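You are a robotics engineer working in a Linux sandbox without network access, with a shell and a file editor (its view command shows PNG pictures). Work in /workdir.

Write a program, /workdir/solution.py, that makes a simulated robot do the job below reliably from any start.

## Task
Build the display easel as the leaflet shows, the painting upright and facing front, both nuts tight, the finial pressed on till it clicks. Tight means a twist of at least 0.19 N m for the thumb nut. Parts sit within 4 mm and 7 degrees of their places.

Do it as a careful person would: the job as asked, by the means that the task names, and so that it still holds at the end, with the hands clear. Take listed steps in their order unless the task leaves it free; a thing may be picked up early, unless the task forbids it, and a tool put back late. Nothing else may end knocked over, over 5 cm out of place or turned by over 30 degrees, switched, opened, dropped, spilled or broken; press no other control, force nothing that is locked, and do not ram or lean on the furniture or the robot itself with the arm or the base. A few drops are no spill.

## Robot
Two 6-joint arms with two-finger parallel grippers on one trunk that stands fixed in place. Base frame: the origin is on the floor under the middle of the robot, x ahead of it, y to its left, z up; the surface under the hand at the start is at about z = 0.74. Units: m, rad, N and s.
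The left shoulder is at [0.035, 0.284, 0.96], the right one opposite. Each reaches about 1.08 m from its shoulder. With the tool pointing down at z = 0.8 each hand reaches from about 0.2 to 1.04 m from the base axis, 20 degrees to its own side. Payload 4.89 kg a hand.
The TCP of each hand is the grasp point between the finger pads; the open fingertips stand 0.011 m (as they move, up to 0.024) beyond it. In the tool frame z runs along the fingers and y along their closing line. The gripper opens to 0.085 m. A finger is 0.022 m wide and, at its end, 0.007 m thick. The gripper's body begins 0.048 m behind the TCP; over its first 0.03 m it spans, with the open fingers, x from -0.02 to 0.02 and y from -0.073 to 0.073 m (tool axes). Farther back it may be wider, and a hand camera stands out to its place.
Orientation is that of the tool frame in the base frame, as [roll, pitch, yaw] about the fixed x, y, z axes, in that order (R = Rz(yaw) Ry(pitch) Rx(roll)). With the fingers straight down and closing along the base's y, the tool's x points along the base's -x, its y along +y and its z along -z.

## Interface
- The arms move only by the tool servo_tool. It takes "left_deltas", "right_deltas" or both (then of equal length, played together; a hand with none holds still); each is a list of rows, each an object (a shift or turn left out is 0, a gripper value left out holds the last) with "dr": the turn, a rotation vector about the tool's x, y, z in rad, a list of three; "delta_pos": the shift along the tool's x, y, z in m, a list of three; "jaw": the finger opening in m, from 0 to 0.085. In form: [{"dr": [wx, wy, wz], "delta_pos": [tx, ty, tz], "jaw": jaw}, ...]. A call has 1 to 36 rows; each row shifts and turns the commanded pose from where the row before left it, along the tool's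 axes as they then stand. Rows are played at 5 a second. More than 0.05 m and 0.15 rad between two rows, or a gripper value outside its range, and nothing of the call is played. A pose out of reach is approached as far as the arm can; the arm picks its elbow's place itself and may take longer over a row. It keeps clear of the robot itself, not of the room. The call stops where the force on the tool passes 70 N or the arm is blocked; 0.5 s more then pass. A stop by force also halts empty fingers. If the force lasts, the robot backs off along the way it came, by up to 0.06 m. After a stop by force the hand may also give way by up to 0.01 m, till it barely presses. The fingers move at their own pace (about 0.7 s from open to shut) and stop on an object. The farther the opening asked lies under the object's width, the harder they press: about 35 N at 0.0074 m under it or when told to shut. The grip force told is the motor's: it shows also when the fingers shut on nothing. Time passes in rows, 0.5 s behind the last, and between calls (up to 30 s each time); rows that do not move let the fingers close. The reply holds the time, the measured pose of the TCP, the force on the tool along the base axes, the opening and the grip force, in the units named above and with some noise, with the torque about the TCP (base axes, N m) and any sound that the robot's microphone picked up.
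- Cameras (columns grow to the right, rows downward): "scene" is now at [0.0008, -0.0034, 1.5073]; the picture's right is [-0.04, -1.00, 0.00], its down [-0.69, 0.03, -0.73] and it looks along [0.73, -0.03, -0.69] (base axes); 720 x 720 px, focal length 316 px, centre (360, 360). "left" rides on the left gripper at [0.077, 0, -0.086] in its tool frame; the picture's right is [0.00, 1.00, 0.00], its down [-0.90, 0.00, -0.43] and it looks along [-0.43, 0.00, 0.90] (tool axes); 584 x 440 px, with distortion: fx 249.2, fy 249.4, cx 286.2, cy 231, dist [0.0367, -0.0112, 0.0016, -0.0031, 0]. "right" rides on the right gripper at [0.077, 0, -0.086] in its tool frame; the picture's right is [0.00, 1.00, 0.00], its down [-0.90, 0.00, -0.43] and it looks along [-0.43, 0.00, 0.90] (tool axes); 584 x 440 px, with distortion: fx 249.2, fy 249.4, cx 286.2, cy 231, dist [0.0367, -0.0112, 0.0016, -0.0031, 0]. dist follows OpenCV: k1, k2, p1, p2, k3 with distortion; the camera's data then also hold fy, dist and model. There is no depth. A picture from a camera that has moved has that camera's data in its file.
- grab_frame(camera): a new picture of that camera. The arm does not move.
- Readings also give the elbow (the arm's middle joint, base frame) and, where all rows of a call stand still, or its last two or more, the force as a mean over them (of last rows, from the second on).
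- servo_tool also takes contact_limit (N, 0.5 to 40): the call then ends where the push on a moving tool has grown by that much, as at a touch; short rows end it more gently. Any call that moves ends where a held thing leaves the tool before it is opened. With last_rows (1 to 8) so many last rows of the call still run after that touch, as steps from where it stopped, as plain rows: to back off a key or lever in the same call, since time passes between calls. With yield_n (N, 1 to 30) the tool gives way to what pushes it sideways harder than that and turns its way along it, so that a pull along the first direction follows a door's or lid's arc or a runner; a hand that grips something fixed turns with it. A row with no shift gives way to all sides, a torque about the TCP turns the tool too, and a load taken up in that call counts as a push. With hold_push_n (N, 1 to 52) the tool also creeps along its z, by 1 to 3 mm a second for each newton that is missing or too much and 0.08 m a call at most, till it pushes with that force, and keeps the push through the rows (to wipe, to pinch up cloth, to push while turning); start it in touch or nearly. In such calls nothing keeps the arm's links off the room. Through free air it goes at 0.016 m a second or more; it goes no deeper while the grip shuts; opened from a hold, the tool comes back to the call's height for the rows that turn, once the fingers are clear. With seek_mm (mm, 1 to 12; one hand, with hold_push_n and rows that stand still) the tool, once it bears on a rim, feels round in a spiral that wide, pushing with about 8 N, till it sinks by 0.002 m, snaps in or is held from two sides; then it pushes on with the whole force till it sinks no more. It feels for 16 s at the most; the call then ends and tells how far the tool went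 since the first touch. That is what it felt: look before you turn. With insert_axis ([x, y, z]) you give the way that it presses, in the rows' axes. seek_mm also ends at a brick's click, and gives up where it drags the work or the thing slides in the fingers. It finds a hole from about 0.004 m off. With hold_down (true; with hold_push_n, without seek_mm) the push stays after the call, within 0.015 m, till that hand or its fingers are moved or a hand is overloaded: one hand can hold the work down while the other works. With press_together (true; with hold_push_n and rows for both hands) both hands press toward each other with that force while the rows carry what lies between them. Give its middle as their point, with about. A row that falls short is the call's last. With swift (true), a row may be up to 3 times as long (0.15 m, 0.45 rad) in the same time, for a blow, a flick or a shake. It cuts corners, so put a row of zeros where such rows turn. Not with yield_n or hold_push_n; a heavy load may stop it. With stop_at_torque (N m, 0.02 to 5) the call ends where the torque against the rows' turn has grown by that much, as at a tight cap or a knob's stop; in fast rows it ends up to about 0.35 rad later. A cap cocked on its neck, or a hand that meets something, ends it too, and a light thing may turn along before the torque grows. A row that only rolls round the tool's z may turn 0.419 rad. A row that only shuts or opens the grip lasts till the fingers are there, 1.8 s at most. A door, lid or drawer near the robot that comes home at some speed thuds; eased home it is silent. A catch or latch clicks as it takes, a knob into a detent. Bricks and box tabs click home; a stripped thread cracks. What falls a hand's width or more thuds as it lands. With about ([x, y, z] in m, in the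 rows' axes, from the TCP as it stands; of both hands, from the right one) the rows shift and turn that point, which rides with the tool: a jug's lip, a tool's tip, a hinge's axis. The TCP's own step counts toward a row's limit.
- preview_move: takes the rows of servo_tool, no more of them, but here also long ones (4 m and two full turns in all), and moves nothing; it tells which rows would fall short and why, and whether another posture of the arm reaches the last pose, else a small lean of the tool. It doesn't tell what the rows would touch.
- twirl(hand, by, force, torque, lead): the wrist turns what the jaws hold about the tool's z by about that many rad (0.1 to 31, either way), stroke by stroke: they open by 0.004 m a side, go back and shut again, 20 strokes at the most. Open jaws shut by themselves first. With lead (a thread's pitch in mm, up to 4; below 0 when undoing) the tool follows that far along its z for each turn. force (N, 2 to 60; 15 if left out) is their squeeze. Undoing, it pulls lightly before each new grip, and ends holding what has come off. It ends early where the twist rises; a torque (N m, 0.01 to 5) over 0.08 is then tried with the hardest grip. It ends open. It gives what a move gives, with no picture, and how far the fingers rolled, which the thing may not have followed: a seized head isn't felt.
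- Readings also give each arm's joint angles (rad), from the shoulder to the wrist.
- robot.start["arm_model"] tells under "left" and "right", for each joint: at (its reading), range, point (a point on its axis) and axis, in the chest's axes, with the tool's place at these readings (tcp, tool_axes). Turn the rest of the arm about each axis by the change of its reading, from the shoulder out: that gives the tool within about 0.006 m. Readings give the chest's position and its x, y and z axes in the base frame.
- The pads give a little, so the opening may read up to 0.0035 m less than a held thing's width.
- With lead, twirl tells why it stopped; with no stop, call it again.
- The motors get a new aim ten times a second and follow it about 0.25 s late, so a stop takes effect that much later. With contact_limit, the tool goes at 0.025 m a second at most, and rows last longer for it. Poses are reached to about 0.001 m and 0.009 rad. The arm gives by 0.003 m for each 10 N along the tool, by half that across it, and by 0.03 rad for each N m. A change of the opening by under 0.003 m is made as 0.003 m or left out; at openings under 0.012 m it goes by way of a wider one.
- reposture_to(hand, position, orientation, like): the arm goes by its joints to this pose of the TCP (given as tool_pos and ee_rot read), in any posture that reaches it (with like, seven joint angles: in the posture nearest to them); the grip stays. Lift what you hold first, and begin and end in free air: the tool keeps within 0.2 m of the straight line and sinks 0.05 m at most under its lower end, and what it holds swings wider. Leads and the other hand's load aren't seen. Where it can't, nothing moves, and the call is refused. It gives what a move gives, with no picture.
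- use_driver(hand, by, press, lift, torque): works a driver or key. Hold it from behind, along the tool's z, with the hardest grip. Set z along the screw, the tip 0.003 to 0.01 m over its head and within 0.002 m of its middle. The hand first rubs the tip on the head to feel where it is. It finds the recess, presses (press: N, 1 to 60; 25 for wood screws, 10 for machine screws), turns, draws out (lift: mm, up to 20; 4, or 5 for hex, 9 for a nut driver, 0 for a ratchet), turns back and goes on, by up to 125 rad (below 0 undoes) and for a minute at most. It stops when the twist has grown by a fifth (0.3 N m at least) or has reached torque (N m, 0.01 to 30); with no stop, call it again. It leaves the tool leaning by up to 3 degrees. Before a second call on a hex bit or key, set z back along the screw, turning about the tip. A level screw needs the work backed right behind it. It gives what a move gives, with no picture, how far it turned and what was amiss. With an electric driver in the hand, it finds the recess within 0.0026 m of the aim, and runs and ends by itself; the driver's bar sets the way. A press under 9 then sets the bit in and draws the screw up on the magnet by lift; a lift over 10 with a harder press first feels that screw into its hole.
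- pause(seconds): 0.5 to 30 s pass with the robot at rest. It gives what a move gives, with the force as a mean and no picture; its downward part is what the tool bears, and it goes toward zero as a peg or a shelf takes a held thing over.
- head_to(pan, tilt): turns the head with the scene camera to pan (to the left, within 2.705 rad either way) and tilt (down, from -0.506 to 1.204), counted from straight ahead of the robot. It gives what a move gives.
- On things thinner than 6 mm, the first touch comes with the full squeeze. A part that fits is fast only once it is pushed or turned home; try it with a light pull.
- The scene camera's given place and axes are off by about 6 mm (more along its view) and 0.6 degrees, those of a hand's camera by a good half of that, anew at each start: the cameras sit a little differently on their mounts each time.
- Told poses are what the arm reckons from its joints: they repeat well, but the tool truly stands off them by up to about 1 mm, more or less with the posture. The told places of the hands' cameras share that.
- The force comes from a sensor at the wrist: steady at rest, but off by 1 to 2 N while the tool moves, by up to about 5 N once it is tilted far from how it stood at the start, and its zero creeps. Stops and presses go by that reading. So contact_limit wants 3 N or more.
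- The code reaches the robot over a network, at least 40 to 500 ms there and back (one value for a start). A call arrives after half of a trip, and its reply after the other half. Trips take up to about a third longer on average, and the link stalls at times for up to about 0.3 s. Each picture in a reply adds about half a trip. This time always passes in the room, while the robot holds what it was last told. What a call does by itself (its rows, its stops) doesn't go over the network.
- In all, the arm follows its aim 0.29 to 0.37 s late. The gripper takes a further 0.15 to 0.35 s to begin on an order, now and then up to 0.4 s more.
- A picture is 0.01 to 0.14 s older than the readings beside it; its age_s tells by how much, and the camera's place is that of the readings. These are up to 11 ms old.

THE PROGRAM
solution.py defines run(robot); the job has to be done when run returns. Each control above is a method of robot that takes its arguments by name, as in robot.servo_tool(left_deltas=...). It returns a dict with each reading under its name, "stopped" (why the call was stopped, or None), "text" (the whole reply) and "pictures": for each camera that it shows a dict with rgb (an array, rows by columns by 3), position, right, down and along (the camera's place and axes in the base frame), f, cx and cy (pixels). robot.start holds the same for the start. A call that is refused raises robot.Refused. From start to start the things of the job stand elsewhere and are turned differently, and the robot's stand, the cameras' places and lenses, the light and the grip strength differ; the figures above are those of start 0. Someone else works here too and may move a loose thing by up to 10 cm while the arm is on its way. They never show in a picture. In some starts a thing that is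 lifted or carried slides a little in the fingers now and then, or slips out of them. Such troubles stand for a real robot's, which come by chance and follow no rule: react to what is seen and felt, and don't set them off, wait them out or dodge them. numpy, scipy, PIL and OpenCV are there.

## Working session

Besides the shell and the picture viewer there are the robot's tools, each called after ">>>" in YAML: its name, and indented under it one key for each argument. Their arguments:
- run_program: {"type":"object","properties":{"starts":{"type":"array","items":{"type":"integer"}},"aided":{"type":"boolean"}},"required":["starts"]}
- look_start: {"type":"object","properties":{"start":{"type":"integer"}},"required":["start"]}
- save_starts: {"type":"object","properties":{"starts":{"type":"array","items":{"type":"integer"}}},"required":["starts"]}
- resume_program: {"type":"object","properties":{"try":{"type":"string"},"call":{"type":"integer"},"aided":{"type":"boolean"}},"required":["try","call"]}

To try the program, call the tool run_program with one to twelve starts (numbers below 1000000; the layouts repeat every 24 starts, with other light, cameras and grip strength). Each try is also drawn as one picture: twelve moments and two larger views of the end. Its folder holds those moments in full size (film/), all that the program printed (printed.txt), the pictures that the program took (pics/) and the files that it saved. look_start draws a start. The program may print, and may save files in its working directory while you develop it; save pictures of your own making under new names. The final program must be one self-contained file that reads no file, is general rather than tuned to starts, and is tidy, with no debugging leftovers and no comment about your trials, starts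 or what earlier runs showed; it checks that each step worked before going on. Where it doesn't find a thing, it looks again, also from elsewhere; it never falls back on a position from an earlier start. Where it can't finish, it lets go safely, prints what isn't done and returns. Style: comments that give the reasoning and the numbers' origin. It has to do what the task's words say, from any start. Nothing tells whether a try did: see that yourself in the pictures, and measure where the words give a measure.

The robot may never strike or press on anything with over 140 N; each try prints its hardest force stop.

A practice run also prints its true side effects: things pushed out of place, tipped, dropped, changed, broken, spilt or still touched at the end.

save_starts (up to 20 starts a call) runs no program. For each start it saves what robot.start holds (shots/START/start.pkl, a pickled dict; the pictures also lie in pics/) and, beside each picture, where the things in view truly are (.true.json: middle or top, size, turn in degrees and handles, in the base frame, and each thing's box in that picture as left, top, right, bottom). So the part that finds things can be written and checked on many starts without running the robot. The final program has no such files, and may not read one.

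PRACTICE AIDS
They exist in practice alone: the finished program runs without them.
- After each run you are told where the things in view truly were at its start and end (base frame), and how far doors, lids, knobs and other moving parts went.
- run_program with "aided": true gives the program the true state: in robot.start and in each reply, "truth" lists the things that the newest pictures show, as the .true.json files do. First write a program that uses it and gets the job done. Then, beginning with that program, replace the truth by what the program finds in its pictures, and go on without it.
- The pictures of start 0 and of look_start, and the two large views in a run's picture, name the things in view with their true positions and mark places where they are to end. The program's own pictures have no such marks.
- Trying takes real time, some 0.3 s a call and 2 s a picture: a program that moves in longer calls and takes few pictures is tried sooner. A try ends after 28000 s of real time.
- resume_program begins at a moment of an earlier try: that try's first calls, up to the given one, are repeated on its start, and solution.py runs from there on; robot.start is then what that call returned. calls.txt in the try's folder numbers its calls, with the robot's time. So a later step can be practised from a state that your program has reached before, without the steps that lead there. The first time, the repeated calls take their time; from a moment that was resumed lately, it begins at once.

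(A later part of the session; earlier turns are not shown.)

```bash
cd /workdir; cat src/e_find.py src/f_motion.py
```

```text
# ------------------------------------------------------------------------------------------------
# Finding: pictures are laid onto the table's plane and searched for the parts' footprints
# ------------------------------------------------------------------------------------------------

CELL = 3.0
GRID_X, GRID_Y = np.meshgrid(np.arange(480, 1330, CELL), np.arange(-800, 801, CELL), indexing='ij')

# The ways a thing can lie, the one it is laid out in first, and what colour it has from above.
FLAT = [np.eye(4)]
POST_RESTS = [rx(-90), rx(-90) @ rz(90)]
RESTS = {'upright': POST_RESTS, 'mast': POST_RESTS, 'finial': [np.eye(4), rx(105), rx(180)],
         'ledge': [np.eye(4), rx(90), rx(180)], 'clamp': [np.eye(4), rx(90), rx(180), rx(-90)]}
COLOURS = {'peg': 'red', 'finial': 'red', 'painting': 'pale', 'leaflet edge': 'pale'}
STANDS = {'peg': 3, 'painting': 6}      # how far their stands raise them
STAND_OF = {'peg': 'rest', 'painting': 'holder'}
ROUND_KINDS = ('nut', 'finial')


def resting(kind, rest, x, y, yaw):
    """The pose of a thing that lies on the table with its middle over (x, y)."""
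    shape = SHAPES[kind]
    turned = rz(yaw) @ rest @ shift(*-shape.middle)
    return shift(x, y, TABLE + STANDS.get(kind, 0) - shape.boxes.moved(turned).corners()[..., 2].min()) @ turned


class TableMap:
    """What several pictures show of the table, as seen from straight above."""

    def __init__(self, views, tall=()):
        self.views, self.layers = views, {}
        self.tall = sum((part.boxes for part in tall), Boxes())
        self.colours = [self._colours(view) for view in views]
        tabletop = [np.where(weight > 0, 1 - colours[..., 0], 0) for colours, weight in self._lay(TABLE)]
        self.bare = np.max(tabletop, 0) > 0.8       # some picture shows the bare table there
        wide = cv2.erode(self.bare.astype(np.uint8), np.ones((9, 9), np.uint8))
        self.on_table = cv2.fillConvexPoly(np.zeros_like(wide), cv2.convexHull(cv2.findNonZero(wide)), 1) > 0

    def _colours(self, view):
        """Warm, red and pale, each from 0 to 1, against the table's own colour in this picture."""
        red, green, blue = np.moveaxis(np.log(view.rgb + 10), -1, 0)
        warmth, light = red - blue, np.minimum(red, blue)
        pixels = view.project(np.stack([GRID_X, GRID_Y, np.full_like(GRID_X, TABLE)], -1)[40:190:4, 80:-80:4])
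        column, row = pixels[view.covers(pixels)].astype(int).T
        table_warmth = np.percentile(warmth[row, column], 25)
        table = warmth[row, column] < table_warmth + 0.1
        table_light = np.percentile(light[row, column][table], 80)
        return np.clip(np.stack([(warmth - table_warmth - 0.15) / 0.25, (red - green - 0.65) / 0.3,
                                 (light - table_light - 0.15) / 0.3], -1), 0, 1).astype(np.float32)

    def _lay(self, height):
        points = np.stack([GRID_X, GRID_Y, np.full_like(GRID_X, height)], -1)
        for view, colours in zip(self.views, self.colours):
            pixels = view.project(points)
            seen = view.covers(pixels)
            seen[seen] = ~(view.robot_boxes + self.tall).hide(view.eye, points[seen], grow=3)
            yield view.sample(pixels, colours), seen * (norm(points - view.eye, axis=2) / 300) ** -3

    def layer(self, colour, height):
        """One colour at one height; nearer pictures count for more."""
        height = 8 * round(height / 8)
        if height not in self.layers:
            colours, weights = map(np.array, zip(*self._lay(height)))
            self.layers[height] = (colours * weights[..., None]).sum(0) / (weights.sum(0)[..., None] + 1e-6)
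        warm, red, pale = np.moveaxis(self.layers[height].astype(np.float32), -1, 0)
        return {'warm': warm * (1 - red), 'red': red, 'pale': pale}[colour]

    def matches(self, kind, rest, known):
        """Poses at which the colour fills the footprint but not a band round it, best first."""
        model = Part(kind, resting(kind, rest, 0, 0, 0))
        corners = model.boxes.corners()
        height = corners[..., 2].max() if kind == 'painting' else model.middle[2] + 3
        taken = covered([part for part in known if part.kind != STAND_OF.get(kind)], margin=4)
        # Squaring damps the side faces, which only some of the pictures show.
        layer = np.where(taken, 0, self.layer(COLOURS.get(kind, 'warm'), height) ** 2)
        radius = int(norm(corners[..., :2], axis=-1).max() / CELL) + 4
        template = footprint_template(model, radius)
        spins = kind in ROUND_KINDS and abs(rest[2, 2]) > 0.9
        yaws = np.arange(0, 1 if spins else 360, 5 if radius > 25 else 10)
        scores = np.array([cv2.filter2D(layer, -1, cv2.warpAffine(
            template, cv2.getRotationMatrix2D((radius, radius), float(yaw), 1), template.shape)) for yaw in yaws])
        scores[:, taken | ~self.on_table] = 0
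        while True:
            turn, row, column = np.unravel_index(scores.argmax(), scores.shape)
            x, y, score = GRID_X[row, column], GRID_Y[row, column], scores[turn, row, column]
            if score < 0.2:
                return
            yield score, resting(kind, rest, x, y, yaws[turn])
            alike = np.abs((yaws - yaws[turn] + 180) % 360 - 180) < 50
            scores[alike[:, None, None] & (np.hypot(GRID_X - x, GRID_Y - y) < 15 + radius * CELL / 2)] = 0

    def best_views(self, part, known):
        return sorted(self.views, key=lambda view: -len(view.edges_of(part, known)[0])
                      / norm(view.eye - part.middle))[:3]

    def find(self, kind, known, tumbled=False):
        """The most likely thing of a kind besides the known ones, or None."""
        best, best_merit = None, 0
        for rest in RESTS.get(kind, FLAT)[:None if tumbled else 1]:
            for score, pose in itertools.islice(self.matches(kind, rest, known), 12):
                if score + 1.6 < best_merit:
                    break
                part = Part(kind, pose)
                merit = score + 2 * Fit(self.best_views(part, known), [part], [lying(part)], known).agreement(part)
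                if merit > best_merit:
                    best, best_merit = part, merit
        return best

    def find_leaflet(self, known):
        """The leaflet leans back from the long bright strip that its lower edge makes."""
        for _, pose in self.matches('leaflet edge', np.eye(4), known):
            if pose[0, 1] > 0.7:        # it faces the robot
                return Part('leaflet', pose @ shift(y=-15))
        return None


def footprint_template(model, radius):
    """Weights over the grid's cells: the footprint, less a band round it. Blur makes things look
    about 2 mm larger on each side."""
    count = int(CELL) * (2 * radius + 1)
    places = np.moveaxis(np.mgrid[:count, :count], 0, -1) - (count - 1) / 2
    heights = model.boxes.corners()[..., 2]
    outside = np.ones((count, count), np.uint8)
    for z, solid in itertools.product(np.linspace(heights.min(), heights.max(), 7)[1:-1], model.shape.solids):
        outside[solid.contains(apply(inv(model.pose), np.insert(places, 2, z, -1)))] = 0
    distance = cv2.distanceTransform(outside, cv2.DIST_L2, 3)
    inner, band = distance <= 2, (distance > 3) & (distance < 9)
    template = (inner / inner.sum() - band / band.sum()) * CELL ** 2
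    return cv2.resize(template.astype(np.float32), (2 * radius + 1,) * 2, interpolation=cv2.INTER_AREA)


def covered(parts, margin=0):
    """The cells of the grid that lie under some parts."""
    mask = np.zeros(GRID_X.shape, np.uint8)
    for part in parts:
        for corners in Boxes(part.boxes.poses, part.boxes.halves + margin).corners():
            cells = (corners[:, 1::-1] - (GRID_Y[0, 0], GRID_X[0, 0])) / CELL
            cv2.fillConvexPoly(mask, cv2.convexHull(np.rint(cells).astype(np.int32)), 1)
    return mask > 0


# ------------------------------------------------------------------------------------------------
# Moving
# ------------------------------------------------------------------------------------------------

TABLE_BOX = Block((560, 1500), 900, (600, TABLE)).box
CAMERA_IN_TOOL = shift(77, 0, -86) @ ry(-25.5) @ rz(90)
ROW_SHIFT, ROW_TURN, ROWS_PER_CALL = 48, 8.3, 36       # just inside servo_tool's limits
CLEARINGS = [(0, 0), (0, 50), (60, 50), (0, 120), (120, 120), (0, 220), (200, 220)]     # back and up


class Arm:
    def __init__(self, side):
        self.side, self.sign = side, 1 if side == 'left' else -1
        self.home = shift(560, self.sign * 400, 1020) @ pointing()
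        self.pose = self.opening = self.force = self.torque = None
        self.part = self.grasp = None       # what it holds, and how
        self.in_hand = None                 # that part's pose in the tool's frame

    def at_home(self):
        return norm(difference(self.pose, self.home)) < 20

    def boxes(self):
        joints = solve_joints(self.side, self.pose)
        hand = (finger_boxes(self.opening) + HAND_BODY).moved(self.pose)
        return hand if joints is None else hand + link_boxes(self.side, joints)

    def clearance(self, pose, opening, obstacles):
        """Room round the arm at a pose. The body and the links are modelled more roughly than the
        fingers, so they are given more."""
        joints = solve_joints(self.side, pose)
        if joint_margin(joints) < 0:
            return -np.inf
        return min(finger_boxes(opening).moved(pose).gap(obstacles), HAND_BODY.moved(pose).gap(obstacles) - 1,
                   link_boxes(self.side, joints).gap(obstacles) - 10)

    def path(self, start, end, straight=False):
        """Rows' poses from one pose to another, along a line or with the joints moving evenly."""
        first, last = solve_joints(self.side, start), solve_joints(self.side, end)
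        if np.allclose(start, end):
            return []
        if not straight and (first is None or last is None):
            return None
        pace = 0.75 if self.part else 1     # loads are carried more slowly
        count = 2
        while True:
            poses = [start @ twist(difference(start, end) * f) if straight
                     else arm_frames(self.side, first + (last - first) * f)[-1] for f in eased(count)]
            steps = np.array([difference(a, b) for a, b in zip([start, *poses], poses)])
            excess = max(norm(steps[:, :3], axis=1).max() / ROW_SHIFT, norm(steps[:, 3:], axis=1).max() / ROW_TURN)
            if excess <= pace:
                return poses
            count = int(count * excess / pace) + 1

    def tool_for(self, pose):
        """Where the TCP has to be for the held part to be at a pose."""
        return pose @ inv(self.in_hand)


def boxes_of(parts):
    return sum((part.boxes for part in parts), Boxes())


def eased(count):
    """Fractions of a move that starts and ends softly."""
    return (1 - np.cos(np.linspace(0, np.pi, count + 1)[1:])) / 2


class Rig:
    """The robot, and what is known to stand round it."""

    def __init__(self, robot):
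        self.robot = robot
        self.left, self.right = self.arms = Arm('left'), Arm('right')
        self.mounts = {camera: np.eye(4) for camera in ('left', 'right', 'scene')}
        self.things = []
        self.read(robot.start)

    def other(self, arm):
        return self.right if arm is self.left else self.left

    def read(self, reply):
        for arm in self.arms:
            axes = Rotation.from_euler('xyz', reply[f'{arm.side}_ee_rot']).as_matrix()
            arm.pose = frame(axes, 1000 * np.array(reply[f'{arm.side}_tool_pos']))
            arm.opening = 1000 * reply[f'{arm.side}_grip_width']
            arm.force = np.array(reply[f'{arm.side}_wrist_force'])
            arm.torque = np.array(reply[f'{arm.side}_ft_torque'])
            if arm.part:
                arm.part.pose = arm.pose @ arm.in_hand
        return reply

    def view(self, camera, picture=None):
        picture = picture or self.robot.grab_frame(camera=camera)['pictures'][camera]
        return View(camera, picture, self.mounts[camera], self.left.boxes() + self.right.boxes())

    def obstacles(self, without=()):
        return TABLE_BOX + boxes_of(thing for thing in self.things if thing not in without)

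    def play(self, arm, poses, opening=None, **options):
        """Runs the TCP through some poses, one a row. Tells whether it got through unstopped.

        The rows start from the measured pose, so that each move also makes up for the last one's
        shortfall."""
        steps = [difference(a, b) for a, b in zip([arm.pose, *poses], poses)]
        rows = [{'delta_pos': (step[:3] / 1000).tolist(), 'dr': np.radians(step[3:]).tolist()} for step in steps]
        if rows and opening is not None:
            rows[0]['jaw'] = float(np.clip(opening, 0, FULL_OPEN)) / 1000
        for first in range(0, len(rows), ROWS_PER_CALL):
            reply = self.read(self.robot.servo_tool(
                **{f'{arm.side}_deltas': rows[first:first + ROWS_PER_CALL]}, **options))
            self.check_hold(arm, reply)
            if reply['stopped']:
                return False
        return True

    def check_hold(self, arm, reply):
        if arm.part and ('left the tool' in (reply['stopped'] or '') or arm.opening < 2):
            part, arm.part = arm.part, None
            raise Astray(part)

    def slide(self, arm, goal, speed=100, **options):
        """Moves in a straight line at about some mm a second."""
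        step = difference(arm.pose, goal)
        count = int(max(norm(step[:3]) / (speed / 5), norm(step[3:]) / min(ROW_TURN, speed / 15))) + 1
        return self.play(arm, [arm.pose @ twist(step * (k + 1) / count) for k in range(count)], **options)

    def settle(self, arm, goal):
        """Comes to a pose closely: the joints' friction leaves up to a millimetre each time."""
        self.slide(arm, goal, speed=50)
        point = apply(arm.in_hand, (0, 0, 0)) if arm.part else np.zeros(3)
        for _ in range(3):
            if norm(apply(arm.pose, point) - apply(goal, point)) < 0.3:
                break
            self.slide(arm, goal, speed=50)

    def set_jaws(self, arm, opening):
        self.read(self.robot.servo_tool(**{f'{arm.side}_deltas': [{'jaw': min(opening, FULL_OPEN) / 1000}]}))

    def route(self, arm, goal, opening):
        """Rows' poses for a free move with room to spare, or None. The joints move evenly; where
        the direct way is blocked, the hand first draws clear, comes in last, or goes by its home."""
        obstacles = self.obstacles([arm.part]) + self.other(arm).boxes()
        opening = max(opening, arm.opening)

        def room(pose):
            load = arm.part.shape.boxes.moved(pose @ arm.in_hand).gap(obstacles) if arm.part else np.inf
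            return min(load, arm.clearance(pose, opening, obstacles))

        def fits(poses):
            # The ends may lie close to things; away from them, 15 mm of room are asked for.
            return poses is not None and all(
                room(pose) >= min(15, *(free - 1 + 0.1 * norm(pose[:3, 3] - end[:3, 3]) for end, free in ends))
                for pose in poses)

        def clearings(end):
            poses = (shift(-back, 0, up) @ end for back, up in CLEARINGS)
            return [pose for pose in poses if fits(arm.path(end, pose, straight=True))]

        ends = [(pose, max(room(pose), -20)) for pose in (arm.pose, goal)]
        pairs = sorted(itertools.product(clearings(arm.pose), clearings(goal)),
                       key=lambda pair: norm(pair[0] - arm.pose) + norm(pair[1] - goal))
        for by_home, (first, last) in itertools.product((False, True), pairs):
            stops = [first, *[arm.home][:by_home], last]
            legs = [arm.path(start, end) for start, end in zip(stops, stops[1:])]
            if all(map(fits, legs)):
                return [*arm.path(arm.pose, first, straight=True), *itertools.chain(*legs),
                        *arm.path(last, goal, straight=True), goal]
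        return None

    def travel(self, arm, goal, opening=None):
        for park_other in (False, True):
            if park_other and not self.other(arm).part:
                self.park(self.other(arm))
            poses = self.route(arm, goal, opening or 0)
            if poses:
                if not self.play(arm, poses, opening):
                    raise Trouble(f'the {arm.side} arm was stopped on its way')
                return
        raise Trouble(f'no free way for the {arm.side} arm')

    def park(self, *arms):
        """Takes some arms home; one that is hemmed in by the other goes second."""
        for arm in arms * 2:
            if not arm.at_home():
                self.play(arm, self.route(arm, arm.home, 0) or [])

    def aim(self, arm, point, azimuth, elevation, distance=200):
        """Points an empty hand's camera at a point, as nearly as it can from the given direction
        (azimuth 0 looks away from the robot, 90 to its left). Returns the view, or None."""
        others = self.obstacles() + self.other(arm).boxes()
        changes = sorted(itertools.product(range(-40, 41, 10), range(-10, 41, 10), (0, 30, 60, 120)),
                         key=lambda change: abs(change[0]) + abs(change[1]) + change[2] / 3)
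        for turn, rise, back in changes:
            # The point is put 5 degrees off the camera's axis, on the side away from the fingers.
            eye = point - (distance + back) * (rz(azimuth + turn) @ ry(elevation + rise))[:3, 0]
            pose = shift(*eye) @ pointing(azimuth + turn, 69.5 - elevation - rise) @ shift(*-CAMERA_IN_TOOL[:3, 3])
            if (joint_margin(solve_joints(arm.side, pose)) > 3 and arm.clearance(pose, FULL_OPEN, others) > 15
                    and not self.other(arm).boxes().hide(eye, np.array([point]), 5)):
                poses = self.route(arm, pose, FULL_OPEN)
                if poses and self.play(arm, poses, FULL_OPEN):
                    return self.view(arm.side)
        return None
```

```bash
cd /workdir; cat src/g_grasp.py src/h_table.py
```

```text
# ------------------------------------------------------------------------------------------------
# Choosing grasps
# ------------------------------------------------------------------------------------------------

@dataclass
class Hold:
    """A place on a part at which the jaws can close."""
    point: tuple                # midway between the pads, in the part's frame
    width: float
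    reach: float                # how far the pads' lowest corner goes below the point
    across: float = 90          # direction of closing, as a heading in the part's frame
    tilt: float = 0             # the best tilt of the tool when picking up
    tilts: range = range(-60, 61, 10)
    slack: float = 7            # room on each side when open
    cost: float = 0

    @property
    def opening(self):
        return self.width + 2 * self.slack


# The pads stay 1.5 mm above the table. Ledge, painting and rail are held 43 mm from the middle,
# so that the hand passes between the mast and an upright.
POST_HOLDS = [Hold((0, 0, z), 20, 5.5, 0, -12, range(-42, 61, 6), slack, abs(z - 148) / 30 + 7 / slack)
              for z in (148, 170, 120) for slack in (7, 3.5)]
HOLDS = {
    # One finger's corner dips into the middle socket, the other finger takes the back face.
    'base': [Hold((0, 53.7, BASE_TOP), 42.7, 9, tilt=35, tilts=(-65, -50, -35, 35, 50, 65), slack=3.4)],
    'upright': POST_HOLDS,
    'mast': POST_HOLDS,
    'peg': [Hold((0, -46, 0), 16, 7, 0, tilt=30, tilts=range(-60, 61, 10))],
    'ledge': [Hold((x, -39.7, 18), 6.5, 5, slack=4) for x in (43, -43)]
             + [Hold((x, -25.2, 10), 35.5, 7, cost=3) for x in (43, -43)],
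    'clamp': [Hold((0, -26, 16), 52, 9, 0, tilt=10), Hold((0, -4, 16), 42, 9, 0, tilt=30, cost=1),
              Hold((0, -10, 16), 52, 9, cost=3)],
    'rail': [Hold((x, 0, 6), 30, 4.5) for x in (43, -43)],
    'nut': [Hold((0, 0, 8.5), 25.5, 6, across, tilts=(0,)) for across in range(0, 180, 45)],
    'finial': [Hold((0, 0, 18), 25, 8, across) for across in range(0, 180, 45)],
    'painting': [Hold((x, 0, 91), 16, 10, tilts=range(-20, 21, 10), slack=8) for x in (43, -43)],
}
RETREAT = 40        # how far the hand draws back along its fingers once it has let go
HALF_TURN = [np.eye(4), rz(180)]
ANY_TURN = [rz(angle) for angle in range(0, 180, 30)]
ALIKE = {'upright': HALF_TURN, 'mast': HALF_TURN, 'rail': HALF_TURN, 'nut': ANY_TURN, 'finial': ANY_TURN}


@dataclass
class Grasp:
    arm: Arm
    hold: Hold
    alike: np.ndarray           # the turn of the part into itself under which the hold is meant
    in_hand: np.ndarray
    lean: float                 # a far painting is tipped toward the robot before the jaws shut
    cost: float

    def approach(self, pose):
        """The tool's pose when the fingers first stand round the part."""
        leaning = shift(z=92) @ rx(1.45 * self.lean) @ shift(z=-92)     # about the painting's top
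        return pose @ leaning @ self.alike @ inv(self.in_hand)

    def tool(self, pose):
        """The tool's pose when the jaws shut."""
        leaning = shift(y=-10) @ rx(self.lean) @ shift(y=10)            # about its lower edge
        return pose @ leaning @ self.alike @ inv(self.in_hand)

    def picking(self, pose):
        return [standoff(self.approach(pose)), self.approach(pose), self.tool(pose)]


def tool_on(hold, pose, flip, tilt):
    """The tool's pose for a hold, such that the pads' overlap is centred on the hold's point."""
    closing = (pose @ rz(hold.across))[:3, 0]
    if abs(closing[2]) > 0.5:
        return None
    sine, cosine = abs(np.sin(np.radians(tilt))), np.cos(np.radians(tilt))
    # Level with the point, a line crosses the pad: from its low side to its end or its other side.
    width = min(2 * PAD_HALF, hold.reach / max(sine, 1e-6))
    depth = (hold.reach - width * sine / 2) / cosine
    axes = pointing(heading(closing) - 90 + flip, tilt)
    return shift(*apply(pose, hold.point)) @ axes @ shift(
        -np.sign(tilt) * (PAD_HALF - width / 2), 0, depth - fingertip(hold.width))


def standoff(tool, distance=35):
    """The pose from which a grasp is approached: back along the fingers, and up."""
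    return shift(z=0.6 * distance) @ tool @ shift(z=-distance)


def strain(arm, *tools):
    """A cost for poses near the arm's limits or with the wrist wound up; infinite beyond them."""
    cost = 0
    for tool in tools:
        joints = solve_joints(arm.side, tool)
        if joint_margin(joints) < 2:
            return np.inf
        cost += max(0, 15 - joint_margin(joints)) / 10 + (joints[5] / 130) ** 2
    return cost / len(tools)


def grasps_at(arms, kind, pose):
    """All grasps within reach on a part at a pose, whatever may be in their way."""
    for arm, alike, hold, flip in itertools.product(arms, ALIKE.get(kind, FLAT), HOLDS[kind], (0, 180)):
        for tilt, lean in itertools.product(hold.tilts, (0, 8, 15, 22) if kind == 'painting' else (0,)):
            tool = tool_on(hold, pose @ alike, flip, tilt)
            if tool is not None:
                grasp = Grasp(arm, hold, alike, inv(tool) @ pose @ alike, lean,
                              hold.cost + abs(tilt - hold.tilt) / 12 + lean / 10 + 3 * arms.index(arm))
                grasp.cost += strain(arm, *grasp.picking(pose))
                if np.isfinite(grasp.cost):
                    yield grasp


def has_room(grasp, kind, tools, obstacles):
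    """Whether the open hand is clear of some obstacles at some poses, and of the part it takes."""
    if kind != 'base':      # whose grasp reaches into a socket
        hand = finger_boxes(grasp.hold.opening) + HAND_BODY
        if SHAPES[kind].boxes.moved(grasp.in_hand).gap(hand) < 0.5:
            return False
    return all(grasp.arm.clearance(tool, grasp.hold.opening, obstacles) > 1 for tool in tools)


def best_grasp(grasps, kind, pose, around, goals, around_goals):
    """The cheapest of some grasps that can take a part at a pose and bring it to each of some others."""
    def total(grasp):
        tools = [goal @ inv(grasp.in_hand) for goal in goals]
        tools.append(tools[0] @ shift(z=-RETREAT))
        return grasp.cost + strain(grasp.arm, *tools), tools

    for (cost, tools), grasp in sorted(((total(grasp), grasp) for grasp in grasps), key=lambda item: item[0][0]):
        if not np.isfinite(cost):
            break
        if has_room(grasp, kind, grasp.picking(pose), around) and has_room(grasp, kind, tools, around_goals):
            return grasp
    return None


# ------------------------------------------------------------------------------------------------
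# Work on the table: finding things, picking them up, and making room
# ------------------------------------------------------------------------------------------------

WOODEN = ['base', 'ledge', 'rail', 'upright', 'upright', 'mast']
SMALL = ['clamp', 'painting', 'peg', 'peg', 'finial', 'nut', 'nut']
SURE = 0.42     # the agreement is 0.5 to 0.8 for a thing rightly placed, and mostly under 0.35 if not

# Where the hands look at the table from: x, y to the hand's own side, z, yaw toward that side,
# tilt. The first three cover what is in reach, with turns that show how each camera is mounted.
LOOKOUTS = [(800, 360, 1040, 0, -8), (840, 180, 1000, -80, 0), (830, 290, 980, 40, 5),
            (880, 330, 1000, 0, 20), (700, 480, 1000, 60, 0), (680, 200, 1000, -30, -5)]


class Bench:
    """The loose parts on the table."""

    def __init__(self, rig):
        self.rig = rig
        self.loose = []
        self.free = None        # grid cells on which something may be set down

    def look_round(self, arms, lookouts):
        for arm in arms:
            for x, y, z, yaw, tilt in lookouts:
                for rise in (0, 70):
                    pose = shift(x - rise, arm.sign * (y + rise), z + rise) @ pointing(arm.sign * yaw, tilt)
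                    if arm.clearance(pose, FULL_OPEN, self.rig.obstacles()) > 20:
                        self.rig.travel(arm, pose, FULL_OPEN)
                        yield self.rig.view(arm.side)
                        break
            self.rig.park(arm)

    def survey(self):
        rig = self.rig
        views = [rig.view(camera, picture) for camera, picture in rig.robot.start['pictures'].items()]
        views += self.look_round(rig.arms, LOOKOUTS[:3])
        self.calibrate(views)
        missing = self.identify(views, WOODEN + SMALL)
        if missing:
            views += [*self.look_round(rig.arms, LOOKOUTS[3:]), rig.view('scene')]
            missing = self.identify(views, missing, tumbled=True)
        if missing:
            raise Trouble('not found: ' + ', '.join(missing))
        self.add_stands(views)
        bare = TableMap(views).bare | covered(self.loose, margin=15)
        self.free = cv2.morphologyEx(bare.astype(np.uint8), cv2.MORPH_CLOSE, np.ones((7, 7), np.uint8)) > 0

    def calibrate(self, views):
        """The cameras sit some mm off their told places. Seen from several sides, the long wooden
        parts tell by how much."""
        table, parts = TableMap(views), []
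        for kind in WOODEN:
            parts += filter(None, [table.find(kind, parts)])
        groups = {camera: [view for view in views if view.camera == camera] for camera in self.rig.mounts}
        before = {camera: group[0].pose for camera, group in groups.items()}
        mounts = [Freedom(group, np.array((2.5, 2.5, 4, 0.3, 0.3, 0.3)) * (2 if camera == 'scene' else 1))
                  for camera, group in groups.items()]
        Fit(views, parts, mounts + [lying(part, 2) for part in parts])
        for camera, group in groups.items():
            self.rig.mounts[camera] = inv(before[camera]) @ group[0].pose

    def identify(self, views, kinds, tumbled=False):
        """Adds the things of some kinds that the views show; returns the kinds that they don't."""
        things, missing = self.rig.things, []
        table = TableMap(views, [thing for thing in things if thing.middle[2] > TABLE + 40])
        for kind in kinds:
            if kind == 'clamp' and not any(thing.kind == 'leaflet' for thing in things):
                things += filter(None, [table.find_leaflet(things)])    # whose drawings could mislead
            part = table.find(kind, things, tumbled)
            if part and Fit(table.best_views(part, things), [part], [lying(part, 1)], things).agreement(part) > SURE:
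                things.append(part)
                self.loose.append(part)
            else:
                missing.append(kind)
        return missing

    def add_stands(self, views):
        """The painting's holder and the pegs' rest lie under them, and have to stay where they are."""
        painting, = self.of_kind('painting')
        if painting.pose[0, 1] < 0:
            painting.pose = painting.pose @ rz(180)
        guesses = {'holder': [painting.pose],
                   'rest': [peg.pose @ shift(x, -22) for peg in self.of_kind('peg') for x in (-24, 24)]}
        for kind, poses in guesses.items():
            stands = [Part(kind, shift(*pose[:2, 3], TABLE) @ rz(heading(pose[:, 0]))) for pose in poses]
            self.rig.things.append(max(stands, key=lambda stand: Fit(
                views, [stand], [lying(stand, 1)], self.rig.things).agreement(stand)))

    def of_kind(self, kind):
        return [part for part in self.loose if part.kind == kind]

    def search(self, part):
        """Looks for a part that is not where it was, from more and more places."""
        rig = self.rig
        arms = rig.arms if part.middle[1] > 0 else rig.arms[::-1]
        rig.things.remove(part)
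        self.loose.remove(part)
        views = []
        for lookouts, arm in itertools.product((LOOKOUTS[:3], LOOKOUTS[3:]), arms):
            views += self.look_round([arm], lookouts)
            if not self.identify(views + [rig.view('scene')], [part.kind], tumbled=True):
                return self.loose[-1]
        raise Trouble(f'the {part.kind} is nowhere to be seen')

    def still_there(self, part, view, reach):
        """Measures a part afresh in a close view; it may have moved by about the reach. Posts look
        much alike end for end, so they are also tried the other way round."""
        turns = [np.eye(4)] + ([rx(180)] if part.kind in ('mast', 'upright') else [])
        trials = [Part(part.kind, part.pose @ shift(*part.shape.middle) @ turn @ shift(*-part.shape.middle))
                  for turn in turns]
        others = [thing for thing in self.rig.things if thing is not part]
        merits = [Fit([view], [trial], [lying(trial, reach)], others).agreement(trial) for trial in trials]
        # The hand's shadow weakens the edges, so the colour has to bear them out.
        seen = (merits[0] > max(0.25, max(merits) - 0.1) and norm(trials[0].middle - part.middle) < 3 * reach
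                and (part.kind == 'painting' or view.filled(trials[0]) > 0.9))
        if seen:
            part.pose = trials[0].pose
        return seen

    def pick(self, part, grasp):
        """Closes in on a part by stages, with a look at each: it may be moved at the last moment."""
        rig, arm, hold = self.rig, grasp.arm, grasp.hold
        rig.travel(arm, standoff(grasp.approach(part.pose)), hold.opening + 1.3 * grasp.lean)
        for distance, reach in ((14, 3), (0, 1.5), (None, 1.5)):
            seen = self.still_there(part, rig.view(arm.side), reach)
            approach, tool = grasp.picking(part.pose)[1:]
            if seen and distance == 0:
                rig.slide(arm, standoff(approach, 13))
                rig.slide(arm, approach, 20, contact_limit=12)
                seen = norm(difference(arm.pose, approach)[:3]) < 3
            elif seen and distance:
                rig.slide(arm, standoff(approach, distance))
            if not seen:
                rig.slide(arm, standoff(approach))
                raise Astray(part)
        if grasp.lean:
            rig.set_jaws(arm, hold.opening + 4)
            rig.slide(arm, tool, 25, contact_limit=10)
        rig.set_jaws(arm, 0)
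        if not -6 < arm.opening - hold.width < 3:
            rig.set_jaws(arm, hold.opening)
            rig.slide(arm, standoff(arm.pose))
            raise Astray(part)
        arm.part, arm.grasp, arm.in_hand = part, grasp, grasp.in_hand
        rig.slide(arm, shift(*25 * (tool @ grasp.in_hand)[:3, 2] if grasp.lean else (0, 0, 20)) @ arm.pose, 50)

    def let_go(self, arm):
        arm.part = None
        self.rig.set_jaws(arm, arm.grasp.hold.opening)

    def set_down(self, arm, pose):
        rig, part, tool = self.rig, arm.part, arm.tool_for(pose)
        rig.travel(arm, shift(z=20) @ tool)
        rig.slide(arm, shift(z=-2 - STANDS.get(part.kind, 0)) @ tool, 15, contact_limit=10 if part.kind == 'base' else 5)
        self.let_go(arm)
        part.pose = pose
        rig.slide(arm, arm.pose @ shift(z=-RETREAT))

    def spots(self, part, reserved=Boxes(), room=28, best_turn=0):
        """Free poses on the table for a part: near at hand and facing the robot first."""
        others = boxes_of(thing for thing in self.rig.things if thing is not part) + reserved
        turns = [0] if part.kind in ROUND_KINDS else range(-180, 180, 30)
        places = itertools.product(range(640, 900, 25), range(-550, 551, 25), turns)
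        for x, y, turn in sorted(places, key=lambda place: (abs(place[0] - 720) + abs(place[1] - part.middle[1])) / 2
                                 + abs(abs(place[2]) - best_turn)):
            placed = Part(part.kind, resting(part.kind, RESTS.get(part.kind, FLAT)[0], x, y, turn - 90))
            if placed.boxes.gap(others) > room and self.free[covered([placed], margin=12)].all():
                yield placed.pose

    def shift_to(self, part, poses):
        """Moves a part to the first of some poses to which a hand can bring it, if there is one."""
        arms = self.rig.arms if part.middle[1] > 0 else self.rig.arms[::-1]
        around = self.rig.obstacles([part])
        grasps = [grasp for grasp in grasps_at(arms, part.kind, part.pose)
                  if has_room(grasp, part.kind, grasp.picking(part.pose), around)]
        for pose in poses if grasps else ():
            grasp = best_grasp(grasps, part.kind, part.pose, around, [pose, shift(z=40) @ pose], around)
            if grasp:
                self.pick(part, grasp)
                self.set_down(grasp.arm, pose)
                return True
        return False

    def put_away(self, arm, reserved):
        """Lays what an arm holds back on the table."""
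        around = self.rig.obstacles([arm.part])
        for pose in self.spots(arm.part, reserved):
            for alike in ALIKE.get(arm.part.kind, FLAT):
                tool = arm.tool_for(pose @ alike)
                if min(arm.clearance(tool @ shift(z=-back), arm.grasp.hold.opening, around) for back in (0, RETREAT)) > 0:
                    return self.set_down(arm, pose @ alike)
        raise Trouble(f'no place to put the {arm.part.kind} down')
```

```bash
cd /workdir; cat src/i_build.py src/j_insert.py src/k_run.py
```

```text
# ------------------------------------------------------------------------------------------------
# Building
# ------------------------------------------------------------------------------------------------

@dataclass
class Step:
    name: str
    kind: str
    side: str           # the hand that does it best
    seat: np.ndarray    # the part's place, in the base's frame
    depth: float        # how far it goes from where it first meets the easel
    looks: tuple        # azimuth and elevation of the other hand's views, for that hand on the right

    def before_seat(self, distance):
        """Pegs go in from the front, all else from above."""
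        return self.seat @ (shift(y=-distance) if self.kind == 'peg' else shift(z=distance))


def on_post(x, z):
    return shift(x, POST_Y, SOCKET_FLOOR + z)


PEG_TOP = PEG_HOLE + 5.2
PAINTING_ON_LEDGE = shift(0, -27.3, 10) @ rx(-7)
CLAMP_Z = PEG_TOP + 101
RAIL_TOP = SHOULDER + 12
SOCKET_LOOKS, TOP_LOOKS = ((70, 30), (120, 35)), ((30, 15), (110, 15))
STEPS = [
    # From left to right, so that no post hides the next socket from the right hand's camera.
    Step('left upright', 'upright', 'left', on_post(-POST_X, 0), BASE_TOP - SOCKET_FLOOR, SOCKET_LOOKS),
    Step('mast', 'mast', 'left', on_post(0, 0), BASE_TOP - SOCKET_FLOOR, SOCKET_LOOKS),
    Step('right upright', 'upright', 'left', on_post(POST_X, 0), BASE_TOP - SOCKET_FLOOR, SOCKET_LOOKS),
    Step('right peg', 'peg', 'right', on_post(POST_X, PEG_HOLE) @ shift(y=-7), 17.5, ((65, 20),)),
    Step('left peg', 'peg', 'right', on_post(-POST_X, PEG_HOLE) @ shift(y=-7), 17.5, ((65, 20),)),
    Step('ledge', 'ledge', 'right', on_post(0, PEG_TOP), PIN_TIP - PEG_TOP, TOP_LOOKS),
    Step('painting', 'painting', 'right', on_post(0, PEG_TOP) @ PAINTING_ON_LEDGE, 14, ((20, 15), (60, 20))),
    Step('clamp', 'clamp', 'right', on_post(0, CLAMP_Z), PIN_TIP - CLAMP_Z, ((60, 15), (120, 15))),
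    Step('rail', 'rail', 'right', on_post(0, SHOULDER), PIN_TIP - SHOULDER, TOP_LOOKS),
    Step('left nut', 'nut', 'left', on_post(-POST_X, RAIL_TOP), STUD_TIP - RAIL_TOP, TOP_LOOKS),
    Step('right nut', 'nut', 'left', on_post(POST_X, RAIL_TOP), STUD_TIP - RAIL_TOP, TOP_LOOKS),
    Step('finial', 'finial', 'left', on_post(0, MAST_TOP), PIN_TIP - MAST_TOP, TOP_LOOKS),
]
ATTEMPTS = 5
SITE = np.array([720, 10])      # both hands reach down onto all three posts of a base that stands here


class Builder:
    def __init__(self, robot):
        self.rig = Rig(robot)
        self.bench = Bench(self.rig)
        self.base = self.site = None
        self.built = {}

    # -- Planning --------------------------------------------------------------------------------

    def choose_site(self):
        """Where the base shall stand, facing the robot, with the fewest parts in its way."""
        bench, base = self.bench, self.bench.of_kind('base')[0]
        fixed = [thing for thing in self.rig.things if thing not in bench.loose or thing.kind in STANDS]

        def cost(pose):
            placed = Part('base', pose)
            if placed.boxes.gap(boxes_of(fixed)) < 30 or not bench.free[covered([placed], margin=12)].all():
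                return np.inf
            in_the_way = sum(placed.boxes.gap(part.boxes) < 18 for part in bench.loose if part is not base)
            return in_the_way + (((pose[:2, 3] - SITE) / 55) ** 2).sum()

        self.site = min((shift(*SITE + (x, y), TABLE) @ rz(-90) for x in range(-30, 61, 10)
                         for y in range(-80, 81, 10)), key=cost)

    def direct_grasp(self, step, part, pose, ignored=()):
        """A grasp that takes a part from a pose straight to its seat, on the easel as it will then be."""
        site = self.base.pose if self.base else self.site
        earlier = [Part('base', site)] + [Part(done.kind, site @ done.seat) for done in STEPS[:STEPS.index(step)]]
        around = boxes_of(earlier) + self.rig.obstacles(
            [part, *ignored, *self.built.values(), self.base, *self.bench.of_kind('base')])
        way = [site @ step.before_seat(distance) for distance in np.linspace(0, step.depth + 25, 7)]
        arms = sorted(self.rig.arms, key=lambda arm: arm.side != step.side)
        return best_grasp(grasps_at(arms, part.kind, pose), part.kind, pose, around, way, around)

    def make_handy(self, step, part):
        """Moves a part to where it is out of the way and can be taken straight to its seat."""
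        spots = itertools.islice(self.bench.spots(part, Part('base', self.site).boxes), 300)
        if not self.bench.shift_to(part, (pose for pose in spots if self.direct_grasp(step, part, pose))):
            raise Trouble(f'no way to move the {part.kind}')

    def place_base(self):
        bench, last_use = self.bench, {step.kind: step for step in STEPS}
        base, = bench.of_kind('base')
        self.choose_site()
        for part in list(bench.loose):
            if part is not base and part.boxes.gap(Part('base', self.site).boxes) < 18:
                self.make_handy(last_use[part.kind], part)
        off = difference(self.site, base.pose)
        if (norm(off[:2]) > 10 or abs(off[5]) > 4) and not bench.shift_to(base, [self.site]):
            # A half turn is more than one arm can give it, so it is set down on the way.
            if not (bench.shift_to(base, bench.spots(base, room=12, best_turn=90)) and bench.shift_to(base, [self.site])):
                raise Trouble('no way to turn the base')
        self.rig.park(*self.rig.arms)
        views = [self.rig.aim(arm, base.middle, -arm.sign * 60, 45, 260) for arm in self.rig.arms]
        self.rig.park(*self.rig.arms)
        if Fit(list(filter(None, views)), [base], [lying(base, 3)], self.rig.things).agreement(base) < SURE:
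            raise Astray(base)
        bench.loose.remove(base)
        self.base = base

    def fetch_outliers(self):
        """Fetches what the easel would later put out of reach."""
        last_use = {step.kind: step for step in STEPS}
        for part in list(self.bench.loose):
            if not self.direct_grasp(last_use[part.kind], part, part.pose, self.bench.loose):
                self.make_handy(last_use[part.kind], part)

    # -- Measuring -------------------------------------------------------------------------------

    def measure(self, views, arm=None, looseness=1.0):
        """Fits the easel, and the part that an arm holds, to some views."""
        parts = [self.base, *self.built.values()]
        freedoms = [Freedom(parts, np.array((2, 2, 0.2, 0.03, 0.03, 0.8)) * looseness, self.base.pose)]
        freedoms += [Freedom([view], (0.6, 0.6, 0.6, 0.1, 0.1, 0.1)) for view in views]
        if arm:
            # The pads centre a part and square it up; along them it can slide and turn.
            spread = (2, 0.5, 2, 0, 0, 0) if arm.part.kind in ROUND_KINDS else (3, 0.7, 3, 1, 3, 1)
            freedoms.append(Freedom([arm.part], np.array(spread) * looseness, arm.pose))
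        for part in self.built.values():
            if part.kind in ('upright', 'mast'):        # they rock in their sockets
                freedoms.append(Freedom([part], (0.2, 0.2, 0.2, 1, 1, 0.7), part.pose @ shift(z=12)))
            else:
                freedoms.append(Freedom([part], (1.2, 1.2, 1, 1.5, 1, 1), part.pose @ shift(*part.shape.middle)))
        fit = Fit(views, parts + [arm.part] * bool(arm) if arm else parts, freedoms, self.rig.things)
        if arm:
            arm.in_hand = inv(arm.pose) @ arm.part.pose
        return fit

    def target(self, step, distance=0):
        """The pose some way before a step's seat, on the easel as it stands. Posts lean, so what
        goes onto one is placed by that post, but is kept square with the base."""
        pose = self.base.pose @ step.before_seat(distance)
        if step.kind == 'painting':
            ledge = self.built['ledge'].pose
            return shift(*ledge[:3, 3]) @ rz(heading(ledge[:, 0])) @ PAINTING_ON_LEDGE @ shift(z=distance)
        if step not in STEPS[:3]:
            post = next(post for post in STEPS[:3] if post.seat[0, 3] == step.seat[0, 3])
            pose[:2, 3] = (self.built[post.name].pose @ inv(post.seat) @ step.before_seat(distance))[:2, 3]
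        return pose

    def across(self, height):
        """A level frame midway between the uprights, its x running from one to the other."""
        left, right = (apply(self.built[f'{side} upright'].pose, (0, 0, height)) for side in ('left', 'right'))
        return shift(*(left + right)[:2] / 2, TABLE + SOCKET_FLOOR + height) @ rz(heading(right - left))

    def close_in(self, arm, goal):
        """Brings the held part to a pose that depends on the easel, checked by both cameras."""
        rig = self.rig
        for _ in range(4):
            rig.settle(arm, arm.tool_for(goal()))
            self.measure([rig.view('left'), rig.view('right')], arm, 0.3)
            off = difference(goal(), arm.part.pose)
            if norm(off[:3]) < 0.7 and norm(off[3:]) < 0.7:
                break

    def line_up(self, step, arm):
        """Brings the held part to just short of where it meets the easel."""
        rig, eye = self.rig, self.rig.other(arm)
        rig.travel(arm, arm.tool_for(self.target(step, step.depth + 22)))
        point = self.target(step, step.depth + 8)[:3, 3]
        views = [rig.view(arm.side)]
        views += filter(None, (rig.aim(eye, point, -eye.sign * azimuth, elevation) for azimuth, elevation in step.looks))
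        if len(views) < 2 or self.measure(views, arm).agreement(arm.part) < 0.3:
            raise Trouble(f'could not make out how the {step.name} is held')
        self.close_in(arm, lambda: self.target(step, step.depth + 5))

    # -- Putting in. Each way of doing so tells whether the part got home. -------------------------

    def push(self, arm, goal, force, speed=12):
        """Moves the held part toward a pose until it meets something; returns how far short it stays."""
        way = unit(goal[:3, 3] - arm.part.pose[:3, 3])
        self.rig.slide(arm, arm.tool_for(goal), speed, contact_limit=force)
        return (goal[:3, 3] - arm.part.pose[:3, 3]) @ way

    def put_in(self, step, arm):
        return self.push(arm, self.target(step, -2), 6, 12 if step.depth < 50 else 25) < 4.5

    def put_in_ledge(self, step, arm):
        """The pegs' weight tips the uprights forward. So once the ledge is on the mast, it is drawn
        forward, with the mast, until its back has passed their shoulders."""
        if self.push(arm, self.target(step, SHOULDER + 8 - PEG_TOP), 5) > 2:
            return False
        sideways = difference(self.across(SHOULDER), arm.part.pose)[0]
        forward = min(1.5, 4 + difference(self.base.pose @ on_post(0, SHOULDER), self.across(SHOULDER))[1])
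        for turn in (0, 1, -1):
            way = self.across(SHOULDER) @ shift(sideways, -forward) @ rz(turn)
            self.rig.slide(arm, arm.tool_for(way @ shift(z=4)), 20)
            if self.push(arm, way @ shift(z=-10), 4) < 2:
                self.push(arm, self.base.pose @ on_post(0, SHOULDER - 25), 6)
                return self.push(arm, self.base.pose @ step.before_seat(-2), 6, 25) < 5
        return False

    def put_in_rail(self, step, arm):
        """The mast enters first and is then led to where both holes lie over their studs."""
        if self.push(arm, self.target(step, STUD_TIP + 3 - SHOULDER), 5) > 2:
            return False
        self.close_in(arm, lambda: self.across(STUD_TIP) @ shift(z=3))
        return self.push(arm, self.across(STUD_TIP) @ shift(z=SHOULDER - STUD_TIP - 2), 5) < 4.5

    def wind_back(self, step, arm):
        """A nut is alike all round, so it can be offered with the wrist wound back for a long turn."""
        wrist = solve_joints(arm.side, arm.tool_for(self.target(step, step.depth)))[5]
        arm.in_hand = arm.in_hand @ rz(arm.sign * wrist - 155)

    def put_in_nut(self, step, arm):
        """The nut slips 4 mm onto the stud. One long turn then has to start the thread, since the
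        jaws open between the strokes that follow."""
        rig = self.rig
        rig.park(rig.other(arm))
        if self.push(arm, self.target(step, 3), 4) > 5:
            return False
        rig.play(arm, [arm.tool_for(arm.part.pose @ rz(-angle)) for angle in range(8, 301, 8)], hold_push_n=3)
        print(np.round(difference(self.target(step), arm.part.pose), 2).tolist(), arm.force, np.round(arm.torque, 3).tolist())
        nut = arm.part
        self.bench.let_go(arm)
        rig.settle(arm, shift(*nut.pose[:2, 3], arm.pose[2, 3]) @ pointing(heading(arm.pose[:, 1]) - 90))
        p0 = arm.pose
        for _ in range(4):
            reply = rig.read(rig.robot.twirl(hand=arm.side, by=31, force=15, torque=0.25, lead=1))
            print(np.round(difference(p0, arm.pose), 2).tolist(), arm.force, np.round(arm.torque, 3).tolist(), reply['time_s'])
            if reply['stopped']:
                break
        nut.pose = self.target(step)
        rig.set_jaws(arm, 0); p0 = arm.pose
        for k in range(7):
            print(np.round(difference(p0, arm.pose), 2).tolist(), arm.force, np.round(arm.torque, 3).tolist())
            rig.slide(arm, arm.pose @ rz(2), 20)
        return True

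    def put_in_finial(self, step, arm):
        for force in (4, 10, 20, 30):
            print('finial', force, self.push(arm, self.target(step, -12), force) - 12, arm.force, arm.opening)
            self.measure([self.rig.view('left'), self.rig.view('right')], arm)
        return True

    def install(self, step):
        rig, bench = self.rig, self.bench
        options = [(self.direct_grasp(step, part, part.pose), part) for part in bench.of_kind(step.kind)]
        grasp, part = min(options, key=lambda option: option[0].cost if option[0] else np.inf)
        if not grasp:
            self.make_handy(step, part)
            grasp = self.direct_grasp(step, part, part.pose)
        arm = grasp.arm
        bench.pick(part, grasp)
        for _ in range(3):
            if step.kind == 'nut':
                self.wind_back(step, arm)
            self.line_up(step, arm)
            if getattr(self, f'put_in_{step.kind}', self.put_in)(step, arm):
                break
            rig.slide(arm, arm.tool_for(self.target(step, step.depth + 22)), 30)
        else:
            raise Trouble(f'the {step.name} would not go in')
        bench.let_go(arm)
        bench.loose.remove(part)
        self.built[step.name] = part
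        rig.slide(arm, arm.pose @ shift(z=-RETREAT), 60)
        self.measure([rig.view('left'), rig.view('right')])
        rig.park(*rig.arms)

    # -- The whole job ---------------------------------------------------------------------------

    def recover(self, trouble):
        """Frees the hands after a trouble, and looks for what has gone astray."""
        for arm in self.rig.arms:
            if arm.part:
                self.bench.put_away(arm, Part('base', self.site).boxes)
        self.rig.park(*self.rig.arms)
        if isinstance(trouble, Astray):
            self.bench.search(trouble.part)

    def attempt(self, action, *arguments):
        trouble = None
        for _ in range(ATTEMPTS):
            try:
                if trouble:
                    self.recover(trouble)
                return action(*arguments)
            except Trouble as latest:
                print(f'Trouble: {latest}')
                trouble = latest
        raise trouble

    def build(self):
        self.attempt(self.bench.survey)
        self.attempt(self.place_base)
        self.attempt(self.fetch_outliers)
        for step in STEPS:
            self.attempt(self.install, step)


def run(robot):
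    builder = Builder(robot)
    try:
        builder.build()
    except Trouble:
        print('Not done: ' + ', '.join(step.name for step in STEPS if step.name not in builder.built))
```

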